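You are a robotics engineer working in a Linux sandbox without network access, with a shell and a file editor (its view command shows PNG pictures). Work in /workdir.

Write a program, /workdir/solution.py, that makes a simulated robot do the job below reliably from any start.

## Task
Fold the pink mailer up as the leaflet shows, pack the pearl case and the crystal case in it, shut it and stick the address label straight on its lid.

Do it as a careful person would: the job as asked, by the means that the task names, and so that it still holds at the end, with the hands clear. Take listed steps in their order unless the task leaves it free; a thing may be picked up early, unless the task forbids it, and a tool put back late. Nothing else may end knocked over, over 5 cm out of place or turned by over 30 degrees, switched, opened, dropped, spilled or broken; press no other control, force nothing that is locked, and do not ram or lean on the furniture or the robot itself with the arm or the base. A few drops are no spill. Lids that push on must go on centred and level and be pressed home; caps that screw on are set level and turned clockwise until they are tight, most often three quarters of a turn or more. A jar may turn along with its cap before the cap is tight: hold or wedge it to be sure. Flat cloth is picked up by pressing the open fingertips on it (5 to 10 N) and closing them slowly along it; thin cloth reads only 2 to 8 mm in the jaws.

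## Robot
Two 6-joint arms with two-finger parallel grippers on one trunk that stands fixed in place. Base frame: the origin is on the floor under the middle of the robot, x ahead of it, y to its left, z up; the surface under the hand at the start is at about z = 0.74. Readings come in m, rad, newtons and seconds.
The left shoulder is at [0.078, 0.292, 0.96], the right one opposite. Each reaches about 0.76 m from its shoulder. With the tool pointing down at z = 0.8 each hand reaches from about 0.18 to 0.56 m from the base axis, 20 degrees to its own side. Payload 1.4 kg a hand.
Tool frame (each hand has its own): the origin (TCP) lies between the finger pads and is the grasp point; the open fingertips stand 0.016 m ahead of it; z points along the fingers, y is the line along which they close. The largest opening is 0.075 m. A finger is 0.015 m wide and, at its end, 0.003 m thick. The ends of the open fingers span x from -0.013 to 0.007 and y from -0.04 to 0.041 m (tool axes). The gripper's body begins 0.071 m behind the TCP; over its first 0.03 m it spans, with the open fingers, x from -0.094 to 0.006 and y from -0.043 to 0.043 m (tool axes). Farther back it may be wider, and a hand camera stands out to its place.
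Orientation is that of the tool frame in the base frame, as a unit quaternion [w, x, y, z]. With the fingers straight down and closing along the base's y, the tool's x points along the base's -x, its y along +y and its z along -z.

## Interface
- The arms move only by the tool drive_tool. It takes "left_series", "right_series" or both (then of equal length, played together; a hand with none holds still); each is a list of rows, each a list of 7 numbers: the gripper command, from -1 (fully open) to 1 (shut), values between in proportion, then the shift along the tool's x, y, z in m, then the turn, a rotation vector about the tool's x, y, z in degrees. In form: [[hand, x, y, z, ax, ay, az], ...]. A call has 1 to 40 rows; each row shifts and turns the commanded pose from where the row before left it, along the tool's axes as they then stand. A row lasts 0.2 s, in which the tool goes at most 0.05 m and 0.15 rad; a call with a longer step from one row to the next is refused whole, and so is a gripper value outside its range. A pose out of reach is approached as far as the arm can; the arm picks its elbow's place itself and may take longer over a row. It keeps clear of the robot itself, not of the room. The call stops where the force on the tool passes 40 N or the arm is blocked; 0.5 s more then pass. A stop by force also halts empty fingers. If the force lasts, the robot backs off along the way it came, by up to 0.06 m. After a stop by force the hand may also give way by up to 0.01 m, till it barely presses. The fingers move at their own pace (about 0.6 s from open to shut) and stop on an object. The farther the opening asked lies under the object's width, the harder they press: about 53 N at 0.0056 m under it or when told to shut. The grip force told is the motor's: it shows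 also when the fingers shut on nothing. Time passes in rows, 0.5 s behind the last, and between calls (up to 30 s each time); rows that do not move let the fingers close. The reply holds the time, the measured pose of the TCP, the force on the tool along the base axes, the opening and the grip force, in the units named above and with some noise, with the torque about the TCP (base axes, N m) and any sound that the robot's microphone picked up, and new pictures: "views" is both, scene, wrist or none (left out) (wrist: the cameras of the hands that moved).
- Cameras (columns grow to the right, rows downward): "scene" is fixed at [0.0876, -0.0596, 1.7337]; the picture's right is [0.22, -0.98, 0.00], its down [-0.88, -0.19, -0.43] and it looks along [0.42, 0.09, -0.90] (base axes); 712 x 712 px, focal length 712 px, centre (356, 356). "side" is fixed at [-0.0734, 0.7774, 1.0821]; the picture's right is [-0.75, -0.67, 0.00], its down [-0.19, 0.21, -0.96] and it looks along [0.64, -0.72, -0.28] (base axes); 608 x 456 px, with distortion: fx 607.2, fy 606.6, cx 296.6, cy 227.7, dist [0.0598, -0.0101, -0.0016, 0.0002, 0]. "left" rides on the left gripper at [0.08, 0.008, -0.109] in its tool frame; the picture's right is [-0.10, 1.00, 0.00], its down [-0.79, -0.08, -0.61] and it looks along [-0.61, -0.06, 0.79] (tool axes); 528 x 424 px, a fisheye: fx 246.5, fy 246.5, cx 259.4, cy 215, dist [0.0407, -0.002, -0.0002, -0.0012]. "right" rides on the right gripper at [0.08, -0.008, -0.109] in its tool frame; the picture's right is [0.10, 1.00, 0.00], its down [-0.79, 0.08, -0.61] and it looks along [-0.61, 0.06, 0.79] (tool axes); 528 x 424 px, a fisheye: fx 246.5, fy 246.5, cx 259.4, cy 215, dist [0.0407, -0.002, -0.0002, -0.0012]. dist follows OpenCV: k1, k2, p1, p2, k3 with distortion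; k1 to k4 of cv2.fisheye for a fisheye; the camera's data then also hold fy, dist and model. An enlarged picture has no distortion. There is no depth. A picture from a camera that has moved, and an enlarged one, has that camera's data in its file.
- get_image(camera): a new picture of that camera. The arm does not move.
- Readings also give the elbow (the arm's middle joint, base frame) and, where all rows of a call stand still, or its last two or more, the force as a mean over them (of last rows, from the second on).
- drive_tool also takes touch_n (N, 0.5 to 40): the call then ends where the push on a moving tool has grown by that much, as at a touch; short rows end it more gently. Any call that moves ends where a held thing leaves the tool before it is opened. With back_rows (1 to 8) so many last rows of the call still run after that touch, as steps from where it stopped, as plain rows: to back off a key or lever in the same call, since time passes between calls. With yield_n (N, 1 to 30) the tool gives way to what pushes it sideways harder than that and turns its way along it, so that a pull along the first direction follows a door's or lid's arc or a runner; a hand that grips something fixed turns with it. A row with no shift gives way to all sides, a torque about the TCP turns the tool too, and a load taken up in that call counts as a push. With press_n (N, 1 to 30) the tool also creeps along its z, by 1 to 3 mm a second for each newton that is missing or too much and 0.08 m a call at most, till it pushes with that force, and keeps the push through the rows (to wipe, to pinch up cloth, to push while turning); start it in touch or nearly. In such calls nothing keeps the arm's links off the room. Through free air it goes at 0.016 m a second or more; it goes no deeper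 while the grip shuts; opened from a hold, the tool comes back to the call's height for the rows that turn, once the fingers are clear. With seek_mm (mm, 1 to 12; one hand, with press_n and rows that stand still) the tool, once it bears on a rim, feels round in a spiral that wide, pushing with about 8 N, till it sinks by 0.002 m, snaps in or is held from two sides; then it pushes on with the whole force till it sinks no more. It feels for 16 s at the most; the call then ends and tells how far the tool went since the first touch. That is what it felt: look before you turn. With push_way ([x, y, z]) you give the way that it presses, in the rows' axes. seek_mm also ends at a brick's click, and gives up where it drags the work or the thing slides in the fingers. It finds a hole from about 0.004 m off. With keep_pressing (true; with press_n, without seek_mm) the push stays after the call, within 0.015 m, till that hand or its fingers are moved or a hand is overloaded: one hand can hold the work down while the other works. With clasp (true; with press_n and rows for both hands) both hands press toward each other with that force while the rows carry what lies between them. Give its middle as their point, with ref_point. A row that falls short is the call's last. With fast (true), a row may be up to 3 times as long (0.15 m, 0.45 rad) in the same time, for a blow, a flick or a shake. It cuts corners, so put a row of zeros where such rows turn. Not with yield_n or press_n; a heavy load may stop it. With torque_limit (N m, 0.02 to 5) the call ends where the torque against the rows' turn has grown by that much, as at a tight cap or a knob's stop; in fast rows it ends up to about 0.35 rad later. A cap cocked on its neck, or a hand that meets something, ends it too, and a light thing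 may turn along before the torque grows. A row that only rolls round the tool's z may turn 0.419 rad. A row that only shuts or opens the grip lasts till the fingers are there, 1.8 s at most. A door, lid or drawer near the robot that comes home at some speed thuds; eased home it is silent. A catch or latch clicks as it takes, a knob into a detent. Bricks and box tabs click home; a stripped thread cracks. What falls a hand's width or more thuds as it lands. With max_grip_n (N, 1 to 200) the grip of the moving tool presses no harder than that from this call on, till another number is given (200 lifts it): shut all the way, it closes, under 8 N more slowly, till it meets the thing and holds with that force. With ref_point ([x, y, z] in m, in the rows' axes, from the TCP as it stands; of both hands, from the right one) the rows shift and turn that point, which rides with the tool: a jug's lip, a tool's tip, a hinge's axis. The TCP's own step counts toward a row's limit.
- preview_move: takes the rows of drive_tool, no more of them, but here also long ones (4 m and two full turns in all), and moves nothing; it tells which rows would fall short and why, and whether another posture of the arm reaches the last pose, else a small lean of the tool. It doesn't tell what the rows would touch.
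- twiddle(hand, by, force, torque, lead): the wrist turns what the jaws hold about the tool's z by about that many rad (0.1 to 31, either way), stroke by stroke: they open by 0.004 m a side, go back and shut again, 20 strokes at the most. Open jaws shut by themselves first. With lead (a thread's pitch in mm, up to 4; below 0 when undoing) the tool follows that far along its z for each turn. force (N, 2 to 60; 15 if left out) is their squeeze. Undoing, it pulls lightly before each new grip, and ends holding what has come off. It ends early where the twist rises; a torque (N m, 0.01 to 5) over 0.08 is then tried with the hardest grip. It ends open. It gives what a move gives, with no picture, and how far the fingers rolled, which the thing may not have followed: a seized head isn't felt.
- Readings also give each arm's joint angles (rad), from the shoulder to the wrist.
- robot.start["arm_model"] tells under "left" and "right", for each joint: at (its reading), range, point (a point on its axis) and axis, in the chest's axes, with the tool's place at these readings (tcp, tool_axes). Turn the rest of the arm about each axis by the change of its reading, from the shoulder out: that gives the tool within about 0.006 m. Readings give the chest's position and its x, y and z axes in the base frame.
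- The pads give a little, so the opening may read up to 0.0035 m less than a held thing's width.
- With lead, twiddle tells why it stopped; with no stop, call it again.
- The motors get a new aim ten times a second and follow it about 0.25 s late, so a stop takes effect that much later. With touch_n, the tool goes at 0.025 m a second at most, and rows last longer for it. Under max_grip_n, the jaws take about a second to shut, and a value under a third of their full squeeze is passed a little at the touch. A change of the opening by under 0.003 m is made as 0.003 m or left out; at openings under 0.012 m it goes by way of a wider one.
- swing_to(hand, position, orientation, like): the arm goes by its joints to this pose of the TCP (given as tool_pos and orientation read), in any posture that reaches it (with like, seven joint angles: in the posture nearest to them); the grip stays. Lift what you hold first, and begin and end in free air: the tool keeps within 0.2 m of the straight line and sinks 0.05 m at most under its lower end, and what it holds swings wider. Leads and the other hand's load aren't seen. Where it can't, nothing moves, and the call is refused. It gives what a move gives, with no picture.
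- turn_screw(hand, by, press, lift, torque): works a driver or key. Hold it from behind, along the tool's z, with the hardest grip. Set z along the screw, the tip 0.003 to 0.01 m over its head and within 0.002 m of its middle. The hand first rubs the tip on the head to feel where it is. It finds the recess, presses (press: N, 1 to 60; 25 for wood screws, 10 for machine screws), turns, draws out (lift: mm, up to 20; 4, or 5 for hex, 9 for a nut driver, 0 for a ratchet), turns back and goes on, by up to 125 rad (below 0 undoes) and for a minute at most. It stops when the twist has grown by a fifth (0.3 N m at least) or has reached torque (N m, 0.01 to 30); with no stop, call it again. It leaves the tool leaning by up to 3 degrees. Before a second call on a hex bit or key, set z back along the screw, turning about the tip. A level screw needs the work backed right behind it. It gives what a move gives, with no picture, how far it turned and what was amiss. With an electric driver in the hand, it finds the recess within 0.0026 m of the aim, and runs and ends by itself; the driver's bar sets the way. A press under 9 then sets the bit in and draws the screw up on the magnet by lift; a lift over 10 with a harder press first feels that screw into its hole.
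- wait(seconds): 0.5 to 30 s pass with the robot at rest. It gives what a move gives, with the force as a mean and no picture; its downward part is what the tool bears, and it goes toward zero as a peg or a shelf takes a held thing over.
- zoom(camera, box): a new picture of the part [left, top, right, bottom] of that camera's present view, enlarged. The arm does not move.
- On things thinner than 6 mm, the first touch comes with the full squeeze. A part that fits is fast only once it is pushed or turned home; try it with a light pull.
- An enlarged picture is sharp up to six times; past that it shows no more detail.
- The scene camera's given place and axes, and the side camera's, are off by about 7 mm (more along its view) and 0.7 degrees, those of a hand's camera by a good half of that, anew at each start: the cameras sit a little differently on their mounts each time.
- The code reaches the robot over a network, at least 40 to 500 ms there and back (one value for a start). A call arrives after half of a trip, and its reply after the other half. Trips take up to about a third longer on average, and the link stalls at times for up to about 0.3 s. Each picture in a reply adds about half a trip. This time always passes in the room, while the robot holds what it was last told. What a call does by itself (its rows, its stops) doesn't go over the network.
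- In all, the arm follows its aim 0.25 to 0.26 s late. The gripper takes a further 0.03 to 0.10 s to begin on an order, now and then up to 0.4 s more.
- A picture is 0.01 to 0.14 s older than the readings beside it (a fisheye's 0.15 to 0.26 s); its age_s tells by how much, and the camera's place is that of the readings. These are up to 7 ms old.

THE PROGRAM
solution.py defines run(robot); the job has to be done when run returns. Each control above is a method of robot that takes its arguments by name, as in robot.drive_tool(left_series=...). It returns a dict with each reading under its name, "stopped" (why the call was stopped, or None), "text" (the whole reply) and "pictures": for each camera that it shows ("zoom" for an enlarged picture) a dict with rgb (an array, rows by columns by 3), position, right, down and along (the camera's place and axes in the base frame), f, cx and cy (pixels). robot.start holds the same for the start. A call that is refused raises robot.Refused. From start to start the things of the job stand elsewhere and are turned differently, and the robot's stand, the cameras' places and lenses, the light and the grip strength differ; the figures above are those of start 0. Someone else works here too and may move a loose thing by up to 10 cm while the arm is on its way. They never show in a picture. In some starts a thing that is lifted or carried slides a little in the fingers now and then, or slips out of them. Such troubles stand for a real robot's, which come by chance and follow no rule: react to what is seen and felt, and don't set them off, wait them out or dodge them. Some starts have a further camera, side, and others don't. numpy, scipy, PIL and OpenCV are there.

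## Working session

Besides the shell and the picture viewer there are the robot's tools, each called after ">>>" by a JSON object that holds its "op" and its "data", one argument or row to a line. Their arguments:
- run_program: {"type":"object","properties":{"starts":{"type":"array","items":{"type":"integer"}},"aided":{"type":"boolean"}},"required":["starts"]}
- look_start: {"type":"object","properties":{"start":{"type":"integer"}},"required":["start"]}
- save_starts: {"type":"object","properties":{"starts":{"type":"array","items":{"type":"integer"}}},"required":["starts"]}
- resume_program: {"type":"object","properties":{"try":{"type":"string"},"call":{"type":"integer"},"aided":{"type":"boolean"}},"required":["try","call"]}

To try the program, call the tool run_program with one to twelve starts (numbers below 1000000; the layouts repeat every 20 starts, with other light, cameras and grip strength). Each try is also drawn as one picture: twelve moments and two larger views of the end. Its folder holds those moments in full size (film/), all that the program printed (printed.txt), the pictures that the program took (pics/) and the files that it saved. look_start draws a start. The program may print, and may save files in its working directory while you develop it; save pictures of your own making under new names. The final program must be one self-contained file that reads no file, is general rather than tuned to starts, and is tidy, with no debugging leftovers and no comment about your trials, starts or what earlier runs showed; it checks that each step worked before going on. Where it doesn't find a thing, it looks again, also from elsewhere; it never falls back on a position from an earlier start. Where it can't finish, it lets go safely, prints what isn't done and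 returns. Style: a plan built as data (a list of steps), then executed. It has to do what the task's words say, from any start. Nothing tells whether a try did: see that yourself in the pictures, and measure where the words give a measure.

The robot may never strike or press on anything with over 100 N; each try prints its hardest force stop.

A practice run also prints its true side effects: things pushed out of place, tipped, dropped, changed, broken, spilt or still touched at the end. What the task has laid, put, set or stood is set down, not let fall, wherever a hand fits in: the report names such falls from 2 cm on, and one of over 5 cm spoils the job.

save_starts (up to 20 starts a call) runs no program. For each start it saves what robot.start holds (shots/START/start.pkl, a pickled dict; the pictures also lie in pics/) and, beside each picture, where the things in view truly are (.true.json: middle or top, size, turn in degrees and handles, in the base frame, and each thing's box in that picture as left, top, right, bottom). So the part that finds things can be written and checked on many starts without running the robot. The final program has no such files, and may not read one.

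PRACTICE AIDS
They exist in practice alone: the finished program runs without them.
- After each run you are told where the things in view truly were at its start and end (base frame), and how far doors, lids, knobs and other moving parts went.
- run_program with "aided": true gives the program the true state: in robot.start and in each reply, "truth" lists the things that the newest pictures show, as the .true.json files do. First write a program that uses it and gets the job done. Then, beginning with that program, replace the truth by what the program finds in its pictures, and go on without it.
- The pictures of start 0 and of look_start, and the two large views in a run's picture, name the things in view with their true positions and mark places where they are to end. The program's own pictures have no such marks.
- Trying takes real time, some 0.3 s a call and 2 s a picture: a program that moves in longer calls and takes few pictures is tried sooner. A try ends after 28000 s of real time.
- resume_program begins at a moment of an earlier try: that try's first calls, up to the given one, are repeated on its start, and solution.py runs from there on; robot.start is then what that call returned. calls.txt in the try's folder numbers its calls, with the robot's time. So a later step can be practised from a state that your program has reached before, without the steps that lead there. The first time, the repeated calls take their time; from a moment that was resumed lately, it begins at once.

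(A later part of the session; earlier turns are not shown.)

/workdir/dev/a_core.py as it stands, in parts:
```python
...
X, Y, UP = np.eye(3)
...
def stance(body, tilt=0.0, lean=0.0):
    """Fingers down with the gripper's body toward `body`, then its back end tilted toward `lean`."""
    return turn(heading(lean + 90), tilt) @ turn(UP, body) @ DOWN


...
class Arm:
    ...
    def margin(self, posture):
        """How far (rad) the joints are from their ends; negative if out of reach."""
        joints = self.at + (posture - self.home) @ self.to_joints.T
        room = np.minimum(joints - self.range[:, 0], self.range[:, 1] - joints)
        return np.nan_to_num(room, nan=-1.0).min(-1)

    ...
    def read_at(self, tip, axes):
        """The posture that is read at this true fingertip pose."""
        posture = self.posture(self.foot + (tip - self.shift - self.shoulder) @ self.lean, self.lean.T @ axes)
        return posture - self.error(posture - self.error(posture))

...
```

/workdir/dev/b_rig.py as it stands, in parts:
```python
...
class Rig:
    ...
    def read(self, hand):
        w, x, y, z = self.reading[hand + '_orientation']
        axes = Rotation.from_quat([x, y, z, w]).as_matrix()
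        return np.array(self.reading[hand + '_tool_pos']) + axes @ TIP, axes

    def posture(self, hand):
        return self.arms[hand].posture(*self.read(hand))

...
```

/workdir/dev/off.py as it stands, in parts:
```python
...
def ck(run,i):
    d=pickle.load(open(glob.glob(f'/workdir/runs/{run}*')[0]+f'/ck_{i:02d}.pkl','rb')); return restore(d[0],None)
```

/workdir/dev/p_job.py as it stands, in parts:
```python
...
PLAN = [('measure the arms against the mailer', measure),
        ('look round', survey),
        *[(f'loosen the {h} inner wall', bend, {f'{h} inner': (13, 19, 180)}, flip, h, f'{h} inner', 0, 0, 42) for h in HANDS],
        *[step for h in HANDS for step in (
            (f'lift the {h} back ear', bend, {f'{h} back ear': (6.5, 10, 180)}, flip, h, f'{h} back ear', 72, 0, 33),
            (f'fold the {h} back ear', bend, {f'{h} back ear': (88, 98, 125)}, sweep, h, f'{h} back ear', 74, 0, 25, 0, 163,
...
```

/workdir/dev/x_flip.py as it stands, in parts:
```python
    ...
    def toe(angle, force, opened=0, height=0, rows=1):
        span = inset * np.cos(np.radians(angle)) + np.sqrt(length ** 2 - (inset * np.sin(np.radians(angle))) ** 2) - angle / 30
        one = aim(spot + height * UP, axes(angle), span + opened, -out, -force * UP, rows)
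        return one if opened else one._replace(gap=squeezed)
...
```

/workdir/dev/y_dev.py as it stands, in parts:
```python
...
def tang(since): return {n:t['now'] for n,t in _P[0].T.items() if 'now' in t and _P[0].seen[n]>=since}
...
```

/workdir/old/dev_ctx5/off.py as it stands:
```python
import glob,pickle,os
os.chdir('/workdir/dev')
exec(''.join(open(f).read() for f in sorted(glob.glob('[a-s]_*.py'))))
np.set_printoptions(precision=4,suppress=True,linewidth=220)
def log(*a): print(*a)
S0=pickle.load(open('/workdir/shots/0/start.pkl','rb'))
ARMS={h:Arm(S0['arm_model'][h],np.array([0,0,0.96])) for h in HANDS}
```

```bash
cd /workdir/dev && cat x_flip.py; for r in 073_start36 073_start31; do grep -A12 'step 2 ' ../runs/$r/log.txt | cut -c1-170; done
```

```text
Job.go=_go
def trial(job, hand, name, along, body, grip, press, chunks, beyond=2.5, inset0=14, tilt=-2):
    hinge, out, length = crease(name, along)
    squeezed = 0.03; res=[]; b0=tpose('mailer')
    def axes(angle): return turn(np.cross(out, UP), angle) @ pointing(body)
    def heel(height, force=0, rows=1):
        return aim(hinge + out * (length + beyond) + (height - 1.6) * UP, axes(tilt), length + beyond+inset0, out, rows=rows)._replace(push=push(-force * UP))
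    def toe(angle, force, opened=0, height=0, rows=1):
        span = inset * np.cos(np.radians(angle)) + np.sqrt(length ** 2 - (inset * np.sin(np.radians(angle))) ** 2) - angle / 30
        one = aim(spot + height * UP, axes(angle), span + opened, -out, -force * UP, rows)
        return one if opened else one._replace(gap=squeezed)
    def note():
        o,a=placed(job.poses['mailer']); p,R=job.rig.where(hand); r=np.degrees(rotvec(a.T@R@pointing(body).T)); F=a.T@job.rig.force(hand)
        res.append(f"r{r@np.cross(out,UP):.1f}/{r@out:.1f} g{job.rig.gap(hand)*1000:.1f} b{(a.T@((tpose('mailer')-b0)*[1000,1000,0]))@out:.0f} F{F@out:.0f},{F[2]:.0f} a{tang(0)[name]:.1f}")
    inset, spot = 10, hinge - 14 * out
    yield approach(hand, heel(60))
    yield go(hand, heel(4), rest=2, settle=True, max_grip_n=200)
    yield go(hand, heel(0, rows=2), heel(0, press), rest=1); note()
    yield go(hand, Aim(gap=squeezed), rest=6, max_grip_n=grip); note()
    inset += if_small(1000 * job.rig.gap(hand) - length - inset, 18)
    spot = hinge + out * (if_small((1000 * job.fingertip(hand) - hinge) @ out - (length - inset) / 2, 9) - inset)
    for ch in chunks:
        yield go(hand, *[toe(a, press) for a in ch], rest=1); note()
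        if PICS: job.rig.see(hand, job.rig.where(hand)[0]+np.array([[0,.045,0],[0,-.045,0]])@job.rig.where(hand)[1].T,25)
        if job.rig.gap(hand)<0.04: break
    yield go(hand, toe(ch[-1]/2, 0.6*press), swing=0.08)
    yield go(hand, toe(ch[-1]/2, 0, 10, 3, 3), toe(ch[-1]/2, 0, 10, 60), max_grip_n=200)
    log(f'G {grip} P {press} |',' | '.join(res))
def exper(job):
    hand,name,along,body=ARGS
    for tr in TRIALS:
        job.make_room(flip(job,hand,name,along,body,32))
        hinge, out, length = crease(name, along)
        job.perform(trial(job,hand,name,along,body,*tr))
        if tang(0)[name]>1:
            job.perform([go(hand,aim(hinge+out*(length-10)+50*UP,pointing(body),length+3,out),aim(hinge+out*(length-10),pointing(body),length+3,out,-3*UP),rest=3),go(hand,aim(hinge+out*(length-10)+30*UP,pointing(body),length+3,out))])
        job.busy.clear(); job.look()
def log_look(*a): pass
def log_glance(*a): pass
[71] === step 2 loosen the left inner wall cpu 12
[71]   room [  0.378   0.04  -72.712] -> [  0.37   0.04 -90.  ] rating 14
[71]   drag mailer 6 of 6 [('left', array([0.31, 0.22, 0.74]), array([-1.,  0.,  0.])), ('right', array([ 0.35, -0.04,  0.74]), array([-1.,  0.,  0.]))]
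[82]   look 360,46,-91 d-10,6,-1 e2,9,2.3 q0.90 
[84]   gL 0.4,0.1,0.0 q0.87
[87]     . l L -173,-0,5 e 0,-0,-0 F 0.1,-0.3,0.3 g69  | box 9,-2,1 -2 t0 
[88]     . l L -174,-0,-2 e -1,-0,-3 F 2.3,2.4,22.8 g69  | box 9,-2,1 -2 t0 
[89]     . l L -173,-1,-2 e -1,-1,-3 F 0.2,1.3,24.2 g64  | box 7,-2,1 -2 t0 
[90]     . l L -163,-0,19 e -3,-0,-5 F -1.2,-0.4,17.4 g48  | box 11,-2,1 -2 t0 li=55
[92]     . l L -174,0,12 e -4,0,-3 F 0.2,3.6,12.5 g48  | box 11,-2,1 -2 t0 li=31 lt=-2
[93]     . l L -174,3,76 e 0,3,-1 F 0.3,0.3,-1.0 g72  | box 12,-2,1 -1 t0 li=27
[98]   look 360,42,-90 d-0,-4,0 e2,8,1.8 q0.89 li=26
[98] === step 3 loosen the right inner wall cpu 17
[73] === step 2 loosen the left inner wall cpu 11
[75]   gL 0.9,-0.4,0.0 q0.62
[79]     . l L -172,-0,5 e 1,-0,-0 F 0.0,-0.3,0.6 g69  | box -5,5,1 1 t0 
[80]     . l L -172,-1,-1 e 1,-1,-2 F 0.2,2.0,23.5 g69  | box -5,5,1 1 t0 
[81]     . l L -172,-1,-1 e 1,-1,-3 F -1.6,1.6,23.8 g67  | box -7,6,1 1 t0 
[82]     . l L -161,0,21 e -4,0,-3 F -3.0,2.4,14.6 g48  | box -2,5,1 1 t0 li=54
[84]     . l L -171,-0,14 e -4,-0,-2 F 0.6,2.5,10.3 g48  | box -2,5,1 1 t0 li=32
[85]     . l L -173,1,76 e -1,1,-1 F 0.7,0.6,-0.9 g75  | box -0,5,1 2 t0 li=27
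[90]   look 285,0,-109 d-3,-6,0 e-8,-4,-1.1 q0.75 li=27
[90] === step 3 loosen the right inner wall cpu 12
[90]   room [   0.285    0.    -109.104] -> [  0.29   0.02 -78.  ] rating 10
[95]   at pearl n4 e-7,-7,-0.9 q0.95
[95]   stow pearl case [ 0.504  0.124 85.14 ] Grip(hand='left', body=0, lean=20, width=np.float64(42.0)) [0.5   0.325 0.   ]
```

```bash
cd /workdir/runs && for r in 074* 075* 076*; do echo $r; grep '] G ' $r/log.txt | cut -c1-250 | head -12; done; grep -h 'TRIALS\|^ARGS' 074*/solution.py 075*/solution.py 076_start21/solution.py | grep -v for | cut -c1-300
```

```text
074_start28
075_start28
[269] G 7 P 16 | r-1.2/0.1 g70.4 b0 F-3,24 a0.2 | r-1.4/0.2 g63.0 b3 F-0,22 a0.1 | r1.5/-0.1 g63.0 b3 F2,21 a3.3 | r4.5/-0.1 g62.8 b3 F1,21 a6.9 | r7.5/-0.2 g62.8 b3 F1,23 a10.5 | r10.4/0.0 g62.6 b3 F1,22 a14.2 | r13.4/-0.2 g62.3 b3 F-0,21 a17.5 | r1
[300] G 7 P 16 | r-1.1/0.0 g69.7 b0 F-1,24 a1.8 | r-1.2/-0.3 g65.1 b2 F-1,26 a1.9 | r1.5/-0.7 g64.9 b2 F1,23 a4.5 | r4.3/-0.4 g64.6 b2 F1,24 a8.0 | r7.6/-0.4 g64.4 b2 F2,24 a12.1 | r11.0/-0.3 g62.3 b2 F-0,25 a15.9 | r13.6/-0.2 g62.1 b2 F-0,23 a19.1 |
[332] G 12 P 16 | r-1.4/-0.3 g70.2 b0 F-4,25 a8.2 | r-1.3/-0.6 g59.6 b2 F1,26 a8.2 | r1.3/-0.8 g59.3 b2 F2,25 a11.1 | r4.5/-0.8 g59.1 b2 F1,24 a14.8 | r7.3/-0.9 g58.9 b2 F0,26 a18.2 | r10.2/-0.6 g58.7 b2 F0,26 a21.6 | r13.5/-0.7 g58.2 b2 F0,27 a25.4 
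[365] G 18 P 16 | r-1.2/0.1 g69.9 b0 F-0,22 a11.3 | r-1.5/0.1 g61.6 b2 F2,24 a11.5 | r2.0/-0.1 g61.4 b2 F2,23 a15.5 | r4.9/-0.1 g61.2 b2 F2,23 a19.1 | r8.6/-0.0 g58.9 b2 F1,22 a23.2 | r12.3/0.1 g51.3 b2 F-1,23 a26.3 | r14.9/0.6 g51.3 b2 F0,22 a29.1 |
076_start21
076_start28
076_start33
076_start36
ARGS=('left','front',-70,-90); CH=[(-1.5,0,2),(5,),(8,),(11,),(14,),(17,20),(23,26),(29,32,35)]
TRIALS=[(7,16,CH),(7,16,CH),(12,16,CH),(18,16,CH)]
ARGS=('left','front',-70,-90); CH=[(-1.5,0,2),(5,),(8,),(11,),(14,),(17,20),(23,26),(29,32,35)]
TRIALS=[(7,16,CH),(7,16,CH),(12,16,CH),(18,16,CH)]
```

```bash
cd /workdir/dev && cat x_f1.py; cat > x_f1.py <<'EOF'
ARGS=('left','left inner',0,0); CH=[(-1.5,0),(2,),(4,),(6,),(9,)]; ONE=[(-1.5,0,2,5,8,10)]; PICS=0
TRIALS=[(9,16,CH),(9,16,ONE),(6,16,ONE),(11,12,ONE,2.5,5),(14,16,ONE),(9,10,ONE),(9,16,ONE,2.5,14,-4),(9,16,ONE)]
PLAN[2]=('x',exper)
EOF
./bld -r 080_start38 2 -s 3 x_flip.py x_f1.py
```

```text
PICS=True
ARGS=('left','front',-70,-90); CH=[(-1.5,0,2),(5,),(8,),(11,),(14,),(17,20),(23,26),(29,32,35)]
TRIALS=[(7,16,CH),(7,16,CH),(12,16,CH),(18,16,CH)]
PLAN[8]=('x',exper); TRIES=1
resume: try 080_start38 call 73
built 160236
```

>>> {"op": "resume_program", "data": {
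  "try": "080_start38",
  "call": 73,
  "aided": true
}}

```text
start 38: the program ran to its end; ended at 324 s after 138 calls; force stops 0; side effects: none; picture: runs/081_start38/film.png
truly, at the start (base frame, m): pink mailer middle [0.31, -0.054, 0.741], turned -102.0 degrees; pearl case middle [0.466, 0.116, 0.748], turned -131.0 degrees; pink mailer inside top [0.314, -0.055, 0.742], turned -102.0 degrees; crystal case middle [0.332, 0.282, 0.748], turned 11.0 degrees; address label middle [0.497, -0.24, 0.815], turned -108.0 degrees; pink mailer left inner wall middle [0.347, 0.121, 0.741], turned to 0.0 degrees (shut 90.0, open 0.0); pink mailer left wall top middle [0.341, 0.092, 0.741], turned to 0.0 degrees (shut 90.0, open 0.0); pink mailer left outer wall middle [0.335, 0.062, 0.741], turned to -0.0 degrees (shut 90.0, open 0.0); pink mailer left front ear middle [0.257, 0.071, 0.741], turned to -0.0 degrees (shut 90.0, open 0.0); pink mailer right outer wall middle [0.285, -0.171, 0.741], turned to -0.0 degrees (shut 90.0, open 0.0); pink mailer right back ear middle [0.363, -0.18, 0.741], turned to 0.0 degrees (shut 90.0, open 0.0); pink mailer right wall top middle [0.279, -0.201, 0.741], turned to 0.0 degrees (shut 90.0, open 0.0); pink mailer left back ear middle [0.41, 0.039, 0.741], turned to 0.0 degrees (shut 90.0, open 0.0); pink mailer back wall middle [0.388, -0.071, 0.741], turned to -0.0 degrees (shut 90.0, open 0.0); pink mailer right front ear middle [0.211, -0.148, 0.741], turned to -0.0 degrees (shut 90.0, open 0.0); pink mailer right inner wall middle [0.273, -0.23, 0.741], turned to 0.0 degrees (shut 90.0, open 0.0)
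truly, at the end (base frame, m): pink mailer middle [0.294, -0.039, 0.741], turned -102.0 degrees; pearl case middle [0.466, 0.116, 0.748], turned -131.0 degrees; pink mailer inside top [0.298, -0.04, 0.743], turned -102.0 degrees; crystal case middle [0.332, 0.282, 0.748], turned 11.0 degrees; address label middle [0.497, -0.24, 0.815], turned -108.0 degrees; pink mailer left inner wall middle [0.329, 0.136, 0.742], turned to 0.5 degrees (shut 90.0, open 0.0); label feeder middle [0.538, -0.253, 0.777], turned -108.0 degrees; pink mailer left wall top middle [0.324, 0.108, 0.741], turned to 1.3 degrees (shut 90.0, open 0.0); pink mailer right lid wing middle [0.429, -0.171, 0.741], turned to 0.2 degrees (shut 90.0, open 0.0); pink mailer left outer wall middle [0.318, 0.078, 0.741], turned to -0.0 degrees (shut 90.0, open 0.0); pink mailer right back ear middle [0.348, -0.164, 0.741], turned to 0.2 degrees (shut 90.0, open 0.0); pink mailer left front ear middle [0.24, 0.086, 0.741], turned to 0.0 degrees (shut 90.0, open 0.0); pink mailer right inner wall middle [0.258, -0.215, 0.741], turned to 0.0 degrees (shut 90.0, open 0.0); pink mailer left back ear middle [0.392, 0.055, 0.741], turned to 0.2 degrees (shut 90.0, open 0.0); pink mailer right wall top middle [0.264, -0.186, 0.741], turned to 0.0 degrees (shut 90.0, open 0.0); pink mailer right outer wall middle [0.27, -0.156, 0.741], turned to 0.0 degrees (shut 90.0, open 0.0)
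truly, parts that move: pink mailer left inner wall turns from 90 (shut) to 0 (open) degrees: 0 at the start, -0.2 to 14 on the way, 0.5 at the end; pink mailer left wall top turns from 90 (shut) to 0 (open) degrees: 0 at the start, -0.7 to 7.3 on the way, 1.3 at the end; pink mailer left outer wall turns from 90 (shut) to 0 (open) degrees: -0 at the start, -0.2 to -0 on the way, -0 at the end; pink mailer left front ear turns from 90 (shut) to 0 (open) degrees: -0 at the start, -0 to -0 on the way, 0 at the end; pink mailer right outer wall turns from 90 (shut) to 0 (open) degrees: -0 at the start, -0 to 0.1 on the way, 0 at the end; pink mailer right back ear turns from 90 (shut) to 0 (open) degrees: 0 at the start, 0 to 0.2 on the way, 0.2 at the end; pink mailer right wall top turns from 90 (shut) to 0 (open) degrees: 0 at the start, 0 to 0 on the way, 0 at the end; pink mailer left back ear turns from 90 (shut) to 0 (open) degrees: 0 at the start, 0 to 0.2 on the way, 0.2 at the end
```

```bash
cd /workdir/runs && grep '] G \|Trace\|TROU' 081*/log.txt | cut -c1-330
```

```text
[98] G 9 P 16 | r-1.8/0.4 g69.1 b0 F-2,19 a0.3 | r-1.9/0.7 g63.4 b2 F-0,18 a-0.2 | r-0.7/0.8 g63.4 b2 F0,18 a0.4 | r1.5/1.1 g63.4 b2 F1,18 a2.0 | r3.4/0.9 g63.0 b2 F1,19 a3.1 | r5.2/0.9 g63.0 b2 F-0,19 a4.3 | r8.1/0.9 g63.0 b2 F0,20 a6.1
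[114] G 9 P 16 | r-1.8/0.4 g68.8 b0 F-0,20 a0.7 | r-1.8/0.5 g65.2 b2 F0,22 a0.7 | r9.7/0.6 g62.6 b2 F-0,21 a7.5
[130] G 6 P 16 | r-1.6/0.6 g68.4 b0 F2,18 a0.6 | r-0.2/0.9 g49.7 b1 F5,19 a4.6 | r10.4/0.8 g49.7 b1 F0,20 a14.0
[145] G 11 P 12 | r-2.2/-0.1 g59.8 b0 F-0,14 a0.1 | r-2.4/0.1 g53.6 b1 F1,14 a0.2 | r9.7/0.2 g49.7 b1 F0,15 a11.9
[160] G 14 P 16 | r-1.8/0.3 g68.4 b0 F-2,21 a0.5 | r-1.9/0.6 g62.3 b1 F1,21 a0.2 | r9.7/0.7 g61.2 b1 F-1,22 a7.7
[174] G 9 P 10 | r-1.5/0.5 g68.8 b0 F2,11 a0.6 | r-1.1/0.7 g55.8 b0 F2,11 a0.9 | r10.5/1.0 g49.0 b0 F1,8 a12.7
[190] G 9 P 16 | r-3.0/0.8 g68.4 b0 F-4,18 a0.6 | r-2.4/0.9 g54.7 b3 F1,18 a0.5 | r10.1/1.0 g52.2 b3 F1,21 a12.1
[206] G 9 P 16 | r-1.5/0.4 g68.4 b0 F3,19 a0.2 | r-1.8/0.6 g64.8 b1 F1,21 a0.3 | r10.4/0.7 g61.6 b0 F-0,22 a8.0
```

```bash
cd /workdir/dev && python3 - <<'EOF'
import sys; sys.path.insert(0,'/workdir/dev')
s=open('x_flip.py').read()
s=s.replace("a{tang(0)[name]:.1f}\")","a{tang(0)[name]:.0f}+{tang(0).get(name.replace('inner','top'),0):.0f}\")")
s=s.replace("r{r@np.cross(out,UP):.1f}/{r@out:.1f} g","r{r@np.cross(out,UP):.0f} g")
s=s.replace("toe(a, press) for a in ch","toe(a, np.interp(a,[12,28],[press,min(press,12)])) for a in ch")
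open('x_flip.py','w').write(s)
EOF
cat > x_f1.py <<'EOF'
ARGS=('left','left inner',0,0); CH=[(-1.5,0,2,5,8,11),(14,17),(20,23),(26,29),(32,35),(38,42)]; PICS=1
TRIALS=[(9,16,CH),(9,16,CH)]
PLAN[2]=('x',exper)
EOF
./bld -r 080_start38 2 -s 3 x_flip.py x_f1.py
```

```text
resume: try 080_start38 call 73
built 160229
```

>>> {"op": "resume_program", "data": {
  "try": "080_start38",
  "call": 73,
  "aided": true
}}

```text
start 38: the program ran to its end; ended at 179 s after 52 calls; force stops 0; side effects: none; picture: runs/082_start38/film.png
truly, at the start (base frame, m): pink mailer middle [0.31, -0.054, 0.741], turned -102.0 degrees; pearl case middle [0.466, 0.116, 0.748], turned -131.0 degrees; pink mailer inside top [0.314, -0.055, 0.742], turned -102.0 degrees; crystal case middle [0.332, 0.282, 0.748], turned 11.0 degrees; address label middle [0.497, -0.24, 0.815], turned -108.0 degrees; pink mailer left inner wall middle [0.347, 0.121, 0.741], turned to 0.0 degrees (shut 90.0, open 0.0); pink mailer left wall top middle [0.341, 0.092, 0.741], turned to 0.0 degrees (shut 90.0, open 0.0); pink mailer left outer wall middle [0.335, 0.062, 0.741], turned to -0.0 degrees (shut 90.0, open 0.0); pink mailer left front ear middle [0.257, 0.071, 0.741], turned to -0.0 degrees (shut 90.0, open 0.0); pink mailer right outer wall middle [0.285, -0.171, 0.741], turned to -0.0 degrees (shut 90.0, open 0.0); pink mailer right back ear middle [0.363, -0.18, 0.741], turned to 0.0 degrees (shut 90.0, open 0.0); pink mailer right wall top middle [0.279, -0.201, 0.741], turned to 0.0 degrees (shut 90.0, open 0.0); pink mailer left back ear middle [0.41, 0.039, 0.741], turned to 0.0 degrees (shut 90.0, open 0.0); pink mailer back wall middle [0.388, -0.071, 0.741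], turned to -0.0 degrees (shut 90.0, open 0.0); pink mailer right front ear middle [0.211, -0.148, 0.741], turned to -0.0 degrees (shut 90.0, open 0.0); pink mailer right inner wall middle [0.273, -0.23, 0.741], turned to 0.0 degrees (shut 90.0, open 0.0)
truly, at the end (base frame, m): pink mailer middle [0.299, -0.032, 0.741], turned -101.0 degrees; pearl case middle [0.466, 0.116, 0.748], turned -131.0 degrees; pink mailer inside top [0.303, -0.033, 0.743], turned -101.0 degrees; crystal case middle [0.332, 0.282, 0.748], turned 11.0 degrees; address label middle [0.497, -0.24, 0.815], turned -108.0 degrees; pink mailer left inner wall middle [0.334, 0.144, 0.742], turned to -0.7 degrees (shut 90.0, open 0.0); label feeder middle [0.538, -0.253, 0.777], turned -108.0 degrees; pink mailer left wall top middle [0.328, 0.115, 0.741], turned to 1.2 degrees (shut 90.0, open 0.0); pink mailer left outer wall middle [0.322, 0.085, 0.741], turned to 0.0 degrees (shut 90.0, open 0.0); pink mailer right lid wing middle [0.435, -0.163, 0.741], turned to 0.2 degrees (shut 90.0, open 0.0); pink mailer left front ear middle [0.244, 0.093, 0.741], turned to 0.0 degrees (shut 90.0, open 0.0); pink mailer right back ear middle [0.354, -0.157, 0.741], turned to 0.1 degrees (shut 90.0, open 0.0); pink mailer right inner wall middle [0.264, -0.208, 0.741], turned to 0.0 degrees (shut 90.0, open 0.0); pink mailer left back ear middle [0.397, 0.062, 0.741], turned to 0.2 degrees (shut 90.0, open 0.0); pink mailer right wall top middle [0.27, -0.179, 0.741], turned to 0.0 degrees (shut 90.0, open 0.0); pink mailer right outer wall middle [0.276, -0.149, 0.741], turned to 0.0 degrees (shut 90.0, open 0.0)
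truly, parts that move: pink mailer left inner wall turns from 90 (shut) to 0 (open) degrees: 0 at the start, -0.7 to 11.5 on the way, -0.7 at the end; pink mailer left wall top turns from 90 (shut) to 0 (open) degrees: 0 at the start, -0.1 to 10.7 on the way, 1.2 at the end; pink mailer left outer wall turns from 90 (shut) to 0 (open) degrees: -0 at the start, -0.2 to -0 on the way, 0 at the end; pink mailer left front ear turns from 90 (shut) to 0 (open) degrees: -0 at the start, -0 to -0 on the way, 0 at the end; pink mailer right outer wall turns from 90 (shut) to 0 (open) degrees: -0 at the start, -0 to -0 on the way, 0 at the end; pink mailer right back ear turns from 90 (shut) to 0 (open) degrees: 0 at the start, 0 to 0.1 on the way, 0.1 at the end; pink mailer right wall top turns from 90 (shut) to 0 (open) degrees: 0 at the start, 0 to 0 on the way, 0 at the end; pink mailer left back ear turns from 90 (shut) to 0 (open) degrees: 0 at the start, 0 to 0.2 on the way, 0.2 at the end
```

```bash
cd /workdir/runs && grep '] G \|Trace\|TROU' 082*/log.txt | cut -c1-330; ls 082*/pics | grep png | tr '\n' ' '
```

```text
[99] G 9 P 16 | r-2 g68.8 b0 F1,16 a0+0 | r-2 g65.2 b2 F1,18 a-0+0 | r11 g62.3 b1 F-0,16 a8+8 | r17 g59.0 b1 F1,15 a12+11 | r22 g34.6 b4 F0,8 a-0+1
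[120] G 9 P 16 | r-2 g68.0 b0 F0,20 a-0+0 | r-2 g64.8 b1 F1,20 a-0+1 | r11 g61.6 b1 F-1,21 a8+7 | r16 g46.8 b1 F-2,16 a-1+1 | r21 g31.0 b5 F-1,10 a-1+1
089_zoom.png 100_left.png 101_right.png 102_zoom.png 103_zoom.png 105_left.png 114_zoom.png 116_zoom.png 118_zoom.png 123_left.png 124_right.png 125_zoom.png 126_zoom.png 129_left.png 138_zoom.png 140_zoom.png 142_zoom.png 147_left.png 148_right.png 149_zoom.png 150_zoom.png 
```

```bash
cd /workdir/dev && ./mont 082 3 500 114 116 118 138 140 142
```

```text
/workdir/runs/082_start38 6
```

View /workdir/view/m.png

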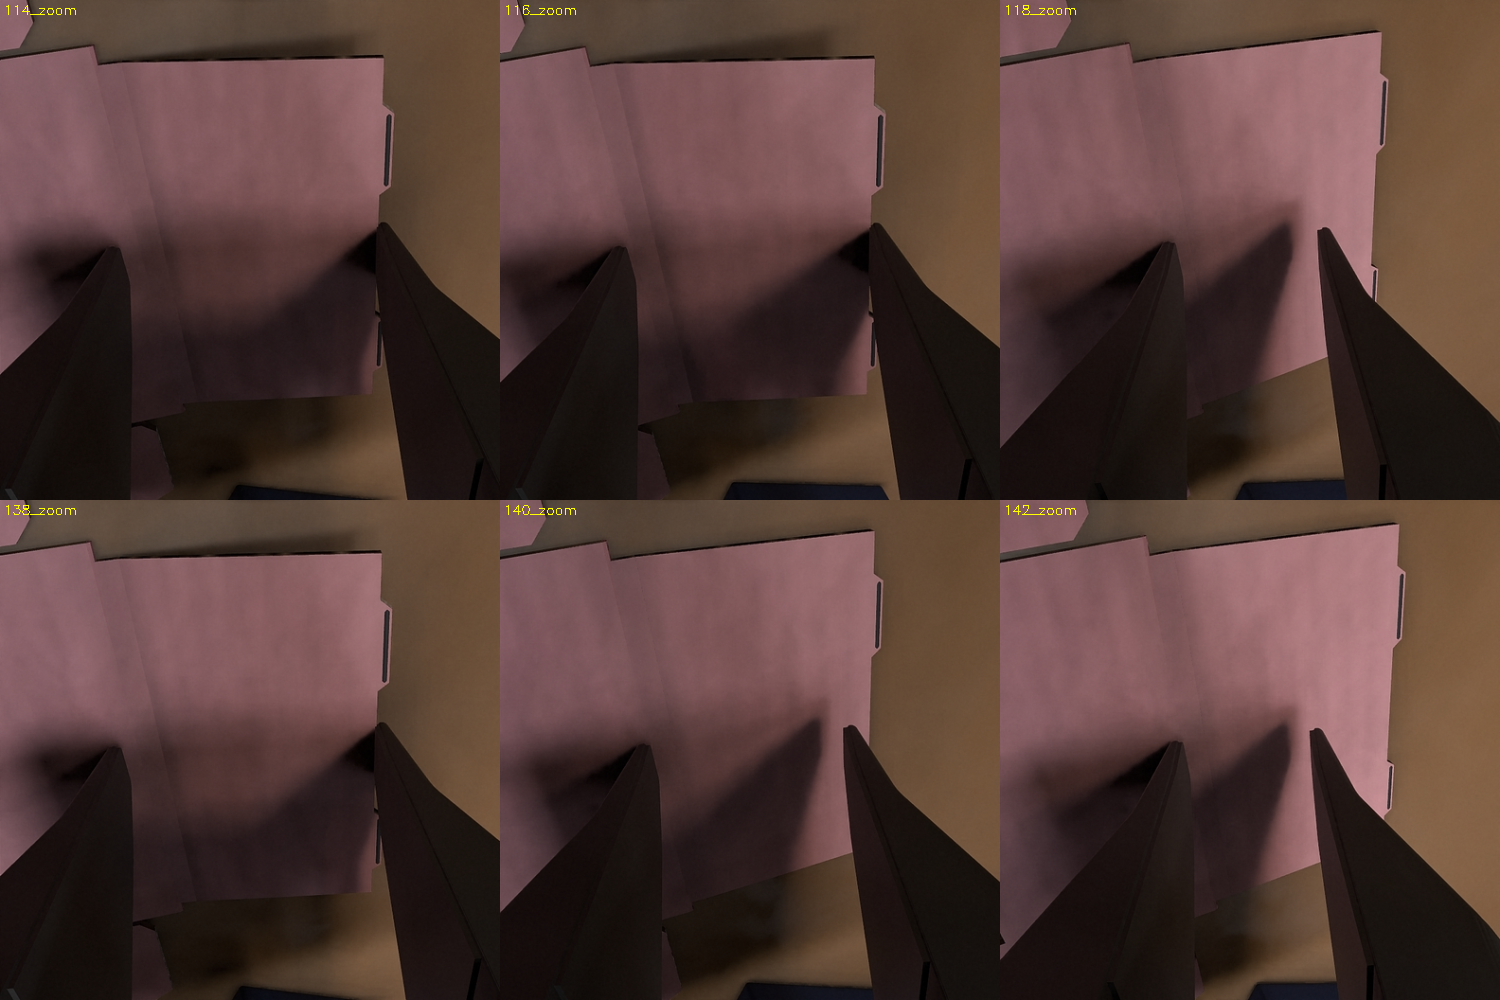

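```bash
cd /workdir/dev && W=210 ./seg 080_start31 238 260; tail -3 ../runs/080_start31/calls.txt | cut -c1-200; W=210 ./seg 080_start32 228 246; W=250 ./seg 080_start37 316 330
```

```text
[238] . r R 101,71,8 e -2,-1,-8 F 0.0,-0.2,11.2 g31  | box 2,2,1 -0 t0 rbe=7
[240] . r R 105,71,5 e -2,-1,-5 F -3.3,1.8,11.6 g32  | box 2,2,1 -0 t0 
[241] . r R 114,71,71 e 2,-1,-1 F -0.3,0.6,-1.0 g68  | box 1,2,1 -0 t0 
[246] look 324,-10,-92 d-0,-1,-0 e-2,-0,0.3 q0.73 rbe=7
[246] === step 7 fold the right back ear cpu 33
[246] room [  0.324  -0.01  -91.749] -> [  0.32   0.04 -90.  ] rating 14
[246] drag mailer 7 of 7 [('left', array([0.29, 0.08, 0.74]), array([-0.5, -0.9,  0. ])), ('right', array([ 0.46, -0.1 ,  0.74]), array([-1.,  0.,  0.]))]
[252] TROUBLE a pose lies out of the right arm's reach
[252] TROUBLE a pose lies out of the right arm's reach
[252] TROUBLE a pose lies out of the right arm's reach
[252] TROUBLE a pose lies out of the right arm's reach
[252] TROUBLE a pose lies out of the right arm's reach
[252] GIVEN UP
250 481.9 s drive_tool
251 483.7 s drive_tool
252 488.6 s drive_tool
[228] . l R 144,73,49 e -0,-2,-0 F 0.1,0.9,-0.2 g0 | L -45,-22,-1 e 0,-2,-2 F -1.2,1.6,24.1 g0  | box -3,1,1 -0 t0 
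[229] . r R 144,73,-0 e 1,-1,1 F 0.0,-0.7,0.3 g0 | L -44,-22,-1 e 1,-2,-2 F -3.2,0.8,23.6 g0  | box -3,1,1 -0 t0 
[230] . r R 56,74,14 e -0,0,0 F 1.0,0.4,1.7 g0 | L -44,-22,-1 e 1,-2,-2 F -1.7,2.0,24.5 g0  | box -3,1,1 -0 t0 rbe=157
[232] . r R 100,74,90 e 0,0,-2 F -0.2,-0.6,0.1 g0 | L -44,-22,-1 e 1,-2,-2 F -1.4,1.4,24.2 g0  | box -3,1,1 -0 t0 rbe=94
[233] . l R 100,74,90 e -0,0,-2 F 0.3,-0.4,-1.0 g0 | L -45,-22,91 e -0,-2,1 F 0.4,0.4,-0.6 g0  | box -3,1,1 -0 t0 
[239] look 290,24,-102 d-0,-0,0 e-2,-2,0.1 q0.89 lbe=99/93 rbe=93
[239] === step 8 lift the front wall cpu 29
[239] room [   0.29     0.024 -101.925] -> [   0.31    0.04 -132.  ] rating 14
[239] drag mailer 9 of 9 [('left', array([0.27, 0.12, 0.74]), array([-0.5, -0.9,  0. ])), ('right', array([ 0.47, -0.03,  0.74]), array([-1.,  0.,  0.]))]
[240] TROUBLE a pose lies out of the right arm's reach
[245] look 290,24,-102 d0,0,0 e-2,-2,0.1 q0.88 f=1 lbe=99/93
[245] room [   0.29     0.024 -101.922] -> [   0.31    0.04 -132.  ] rating 14
[245] drag mailer 9 of 9 [('left', array([0.27, 0.12, 0.74]), array([-0.5, -0.9,  0. ])), ('right', array([ 0.47, -0.05,  0.74]), array([-1.,  0.,  0.]))]
[318] look 303,39,-136 d1,-1,-0 e-2,-2,0.2 q0.88 f=16
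[318] === step 9 raise the front wall cpu 43
[318] room [   0.303    0.039 -135.804] -> [  0.32   0.04 -90.  ] rating 3
[323] at pearl n4 e-3,-3,-1.4 q0.82
[323] drag pearl case 12 of 12 [('left', array([0.2 , 0.23, 0.76]), array([-0.3,  0.9,  0.1]))]
[324] !! ["left hand out of reach, approached as far as the arm can: row 12 (row 12: the arm would meet the robot's body; short by 0.007 m and 0.035 rad)"]
[324] TROUBLE a pose lies out of the left arm's reach
```

```bash
cd /workdir/dev && cat off.py; cat > t18.py <<'EOF'
from off import *
job=ck('080_start31',7)
arm=job.rig.arms['right']; print(arm.range, arm.at, arm.lengths)
for p in [(0.46,-0.1,0.81),(0.46,-0.02,0.81),(0.47,-0.03,0.81),(0.47,-0.03,0.742),(0.47,0.0,0.81),(0.40,-0.21,0.93)]:
    ax=stance(0) if p[2]<0.9 else stance(0,6,180)
    g=arm.read_at(np.array(p),ax); j=arm.at+(g-arm.home)@arm.to_joints.T
    print(p,j.round(2),arm.margin(g).round(3),arm.posture(np.array(p),ax).round(2))
EOF
python3 t18.py
```

```text
import glob,pickle,os,json
os.chdir('/workdir/dev')
exec(''.join(open(f).read() for f in sorted(glob.glob('[a-s]_*.py'))+['y_dev.py']))
def log(*a): print(*a)
def shot(L):
    S=pickle.load(open(f'/workdir/shots/{L}/start.pkl','rb')); S['truth']=[t for f in glob.glob(f'/workdir/shots/{L}/pics/*.true.json') for t in json.load(open(f))['things']]
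    class R: start=S; Refused=Exception
    _P[0]=Proxy(R); job=Job(_P[0]); job.poses['mailer']=tpose('mailer'); l=job.poses['label']=tpose('address label')
    for n in CASES: job.poses[n]=tpose(n)
    job.room=Room(list(job.rig.lenses.values()),job.poses['mailer'],Block(l+0.0428*heading(l[2]+90),(0.12,0.118,0.075)))
    return job
def ck(run,i):
    d=pickle.load(open(glob.glob(f'/workdir/runs/{run}*')[0]+f'/ck_{i:02d}.pkl','rb')); return restore(d[0],None)
[[-2.5831  3.0194]
 [-1.5359  2.0595]
 [ 0.0349  3.0543]
 [-1.5359  1.5359]
 [ 0.0349  3.1067]
 [-2.0595  2.0595]] [0.7316 0.2316 1.4155 1.4924 1.5661 0.7297] [0.02   0.264  0.2522 0.074 ]
(0.46, -0.1, 0.81) [0.43 0.94 1.05 1.12 1.58 0.44] 0.416 [ 0.42  0.59 -0.16 -1.57  0.    0.42]
(0.46, -0.02, 0.81) [0.57 1.23 0.48 1.39 1.58 0.57] 0.145 [ 0.56   nan   nan -1.57  0.    0.56]
(0.47, -0.03, 0.81) [0.55 1.3  0.36 1.45 1.58 0.55] 0.081 [ 0.54   nan   nan -1.57  0.    0.54]
(0.47, -0.03, 0.742) [0.55 1.29 0.65 1.17 1.58 0.55] 0.361 [ 0.54  0.22 -0.08 -1.57  0.    0.54]
(0.47, 0.0, 0.81) [nan nan nan nan nan nan] -1.0 [ 0.58   nan   nan -1.57  0.    0.58]
(0.4, -0.21, 0.93) [0.25 0.35 1.52 1.14 1.61 0.25] 0.398 [ 0.24  1.19 -0.06 -1.47 -0.02  0.24]
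```

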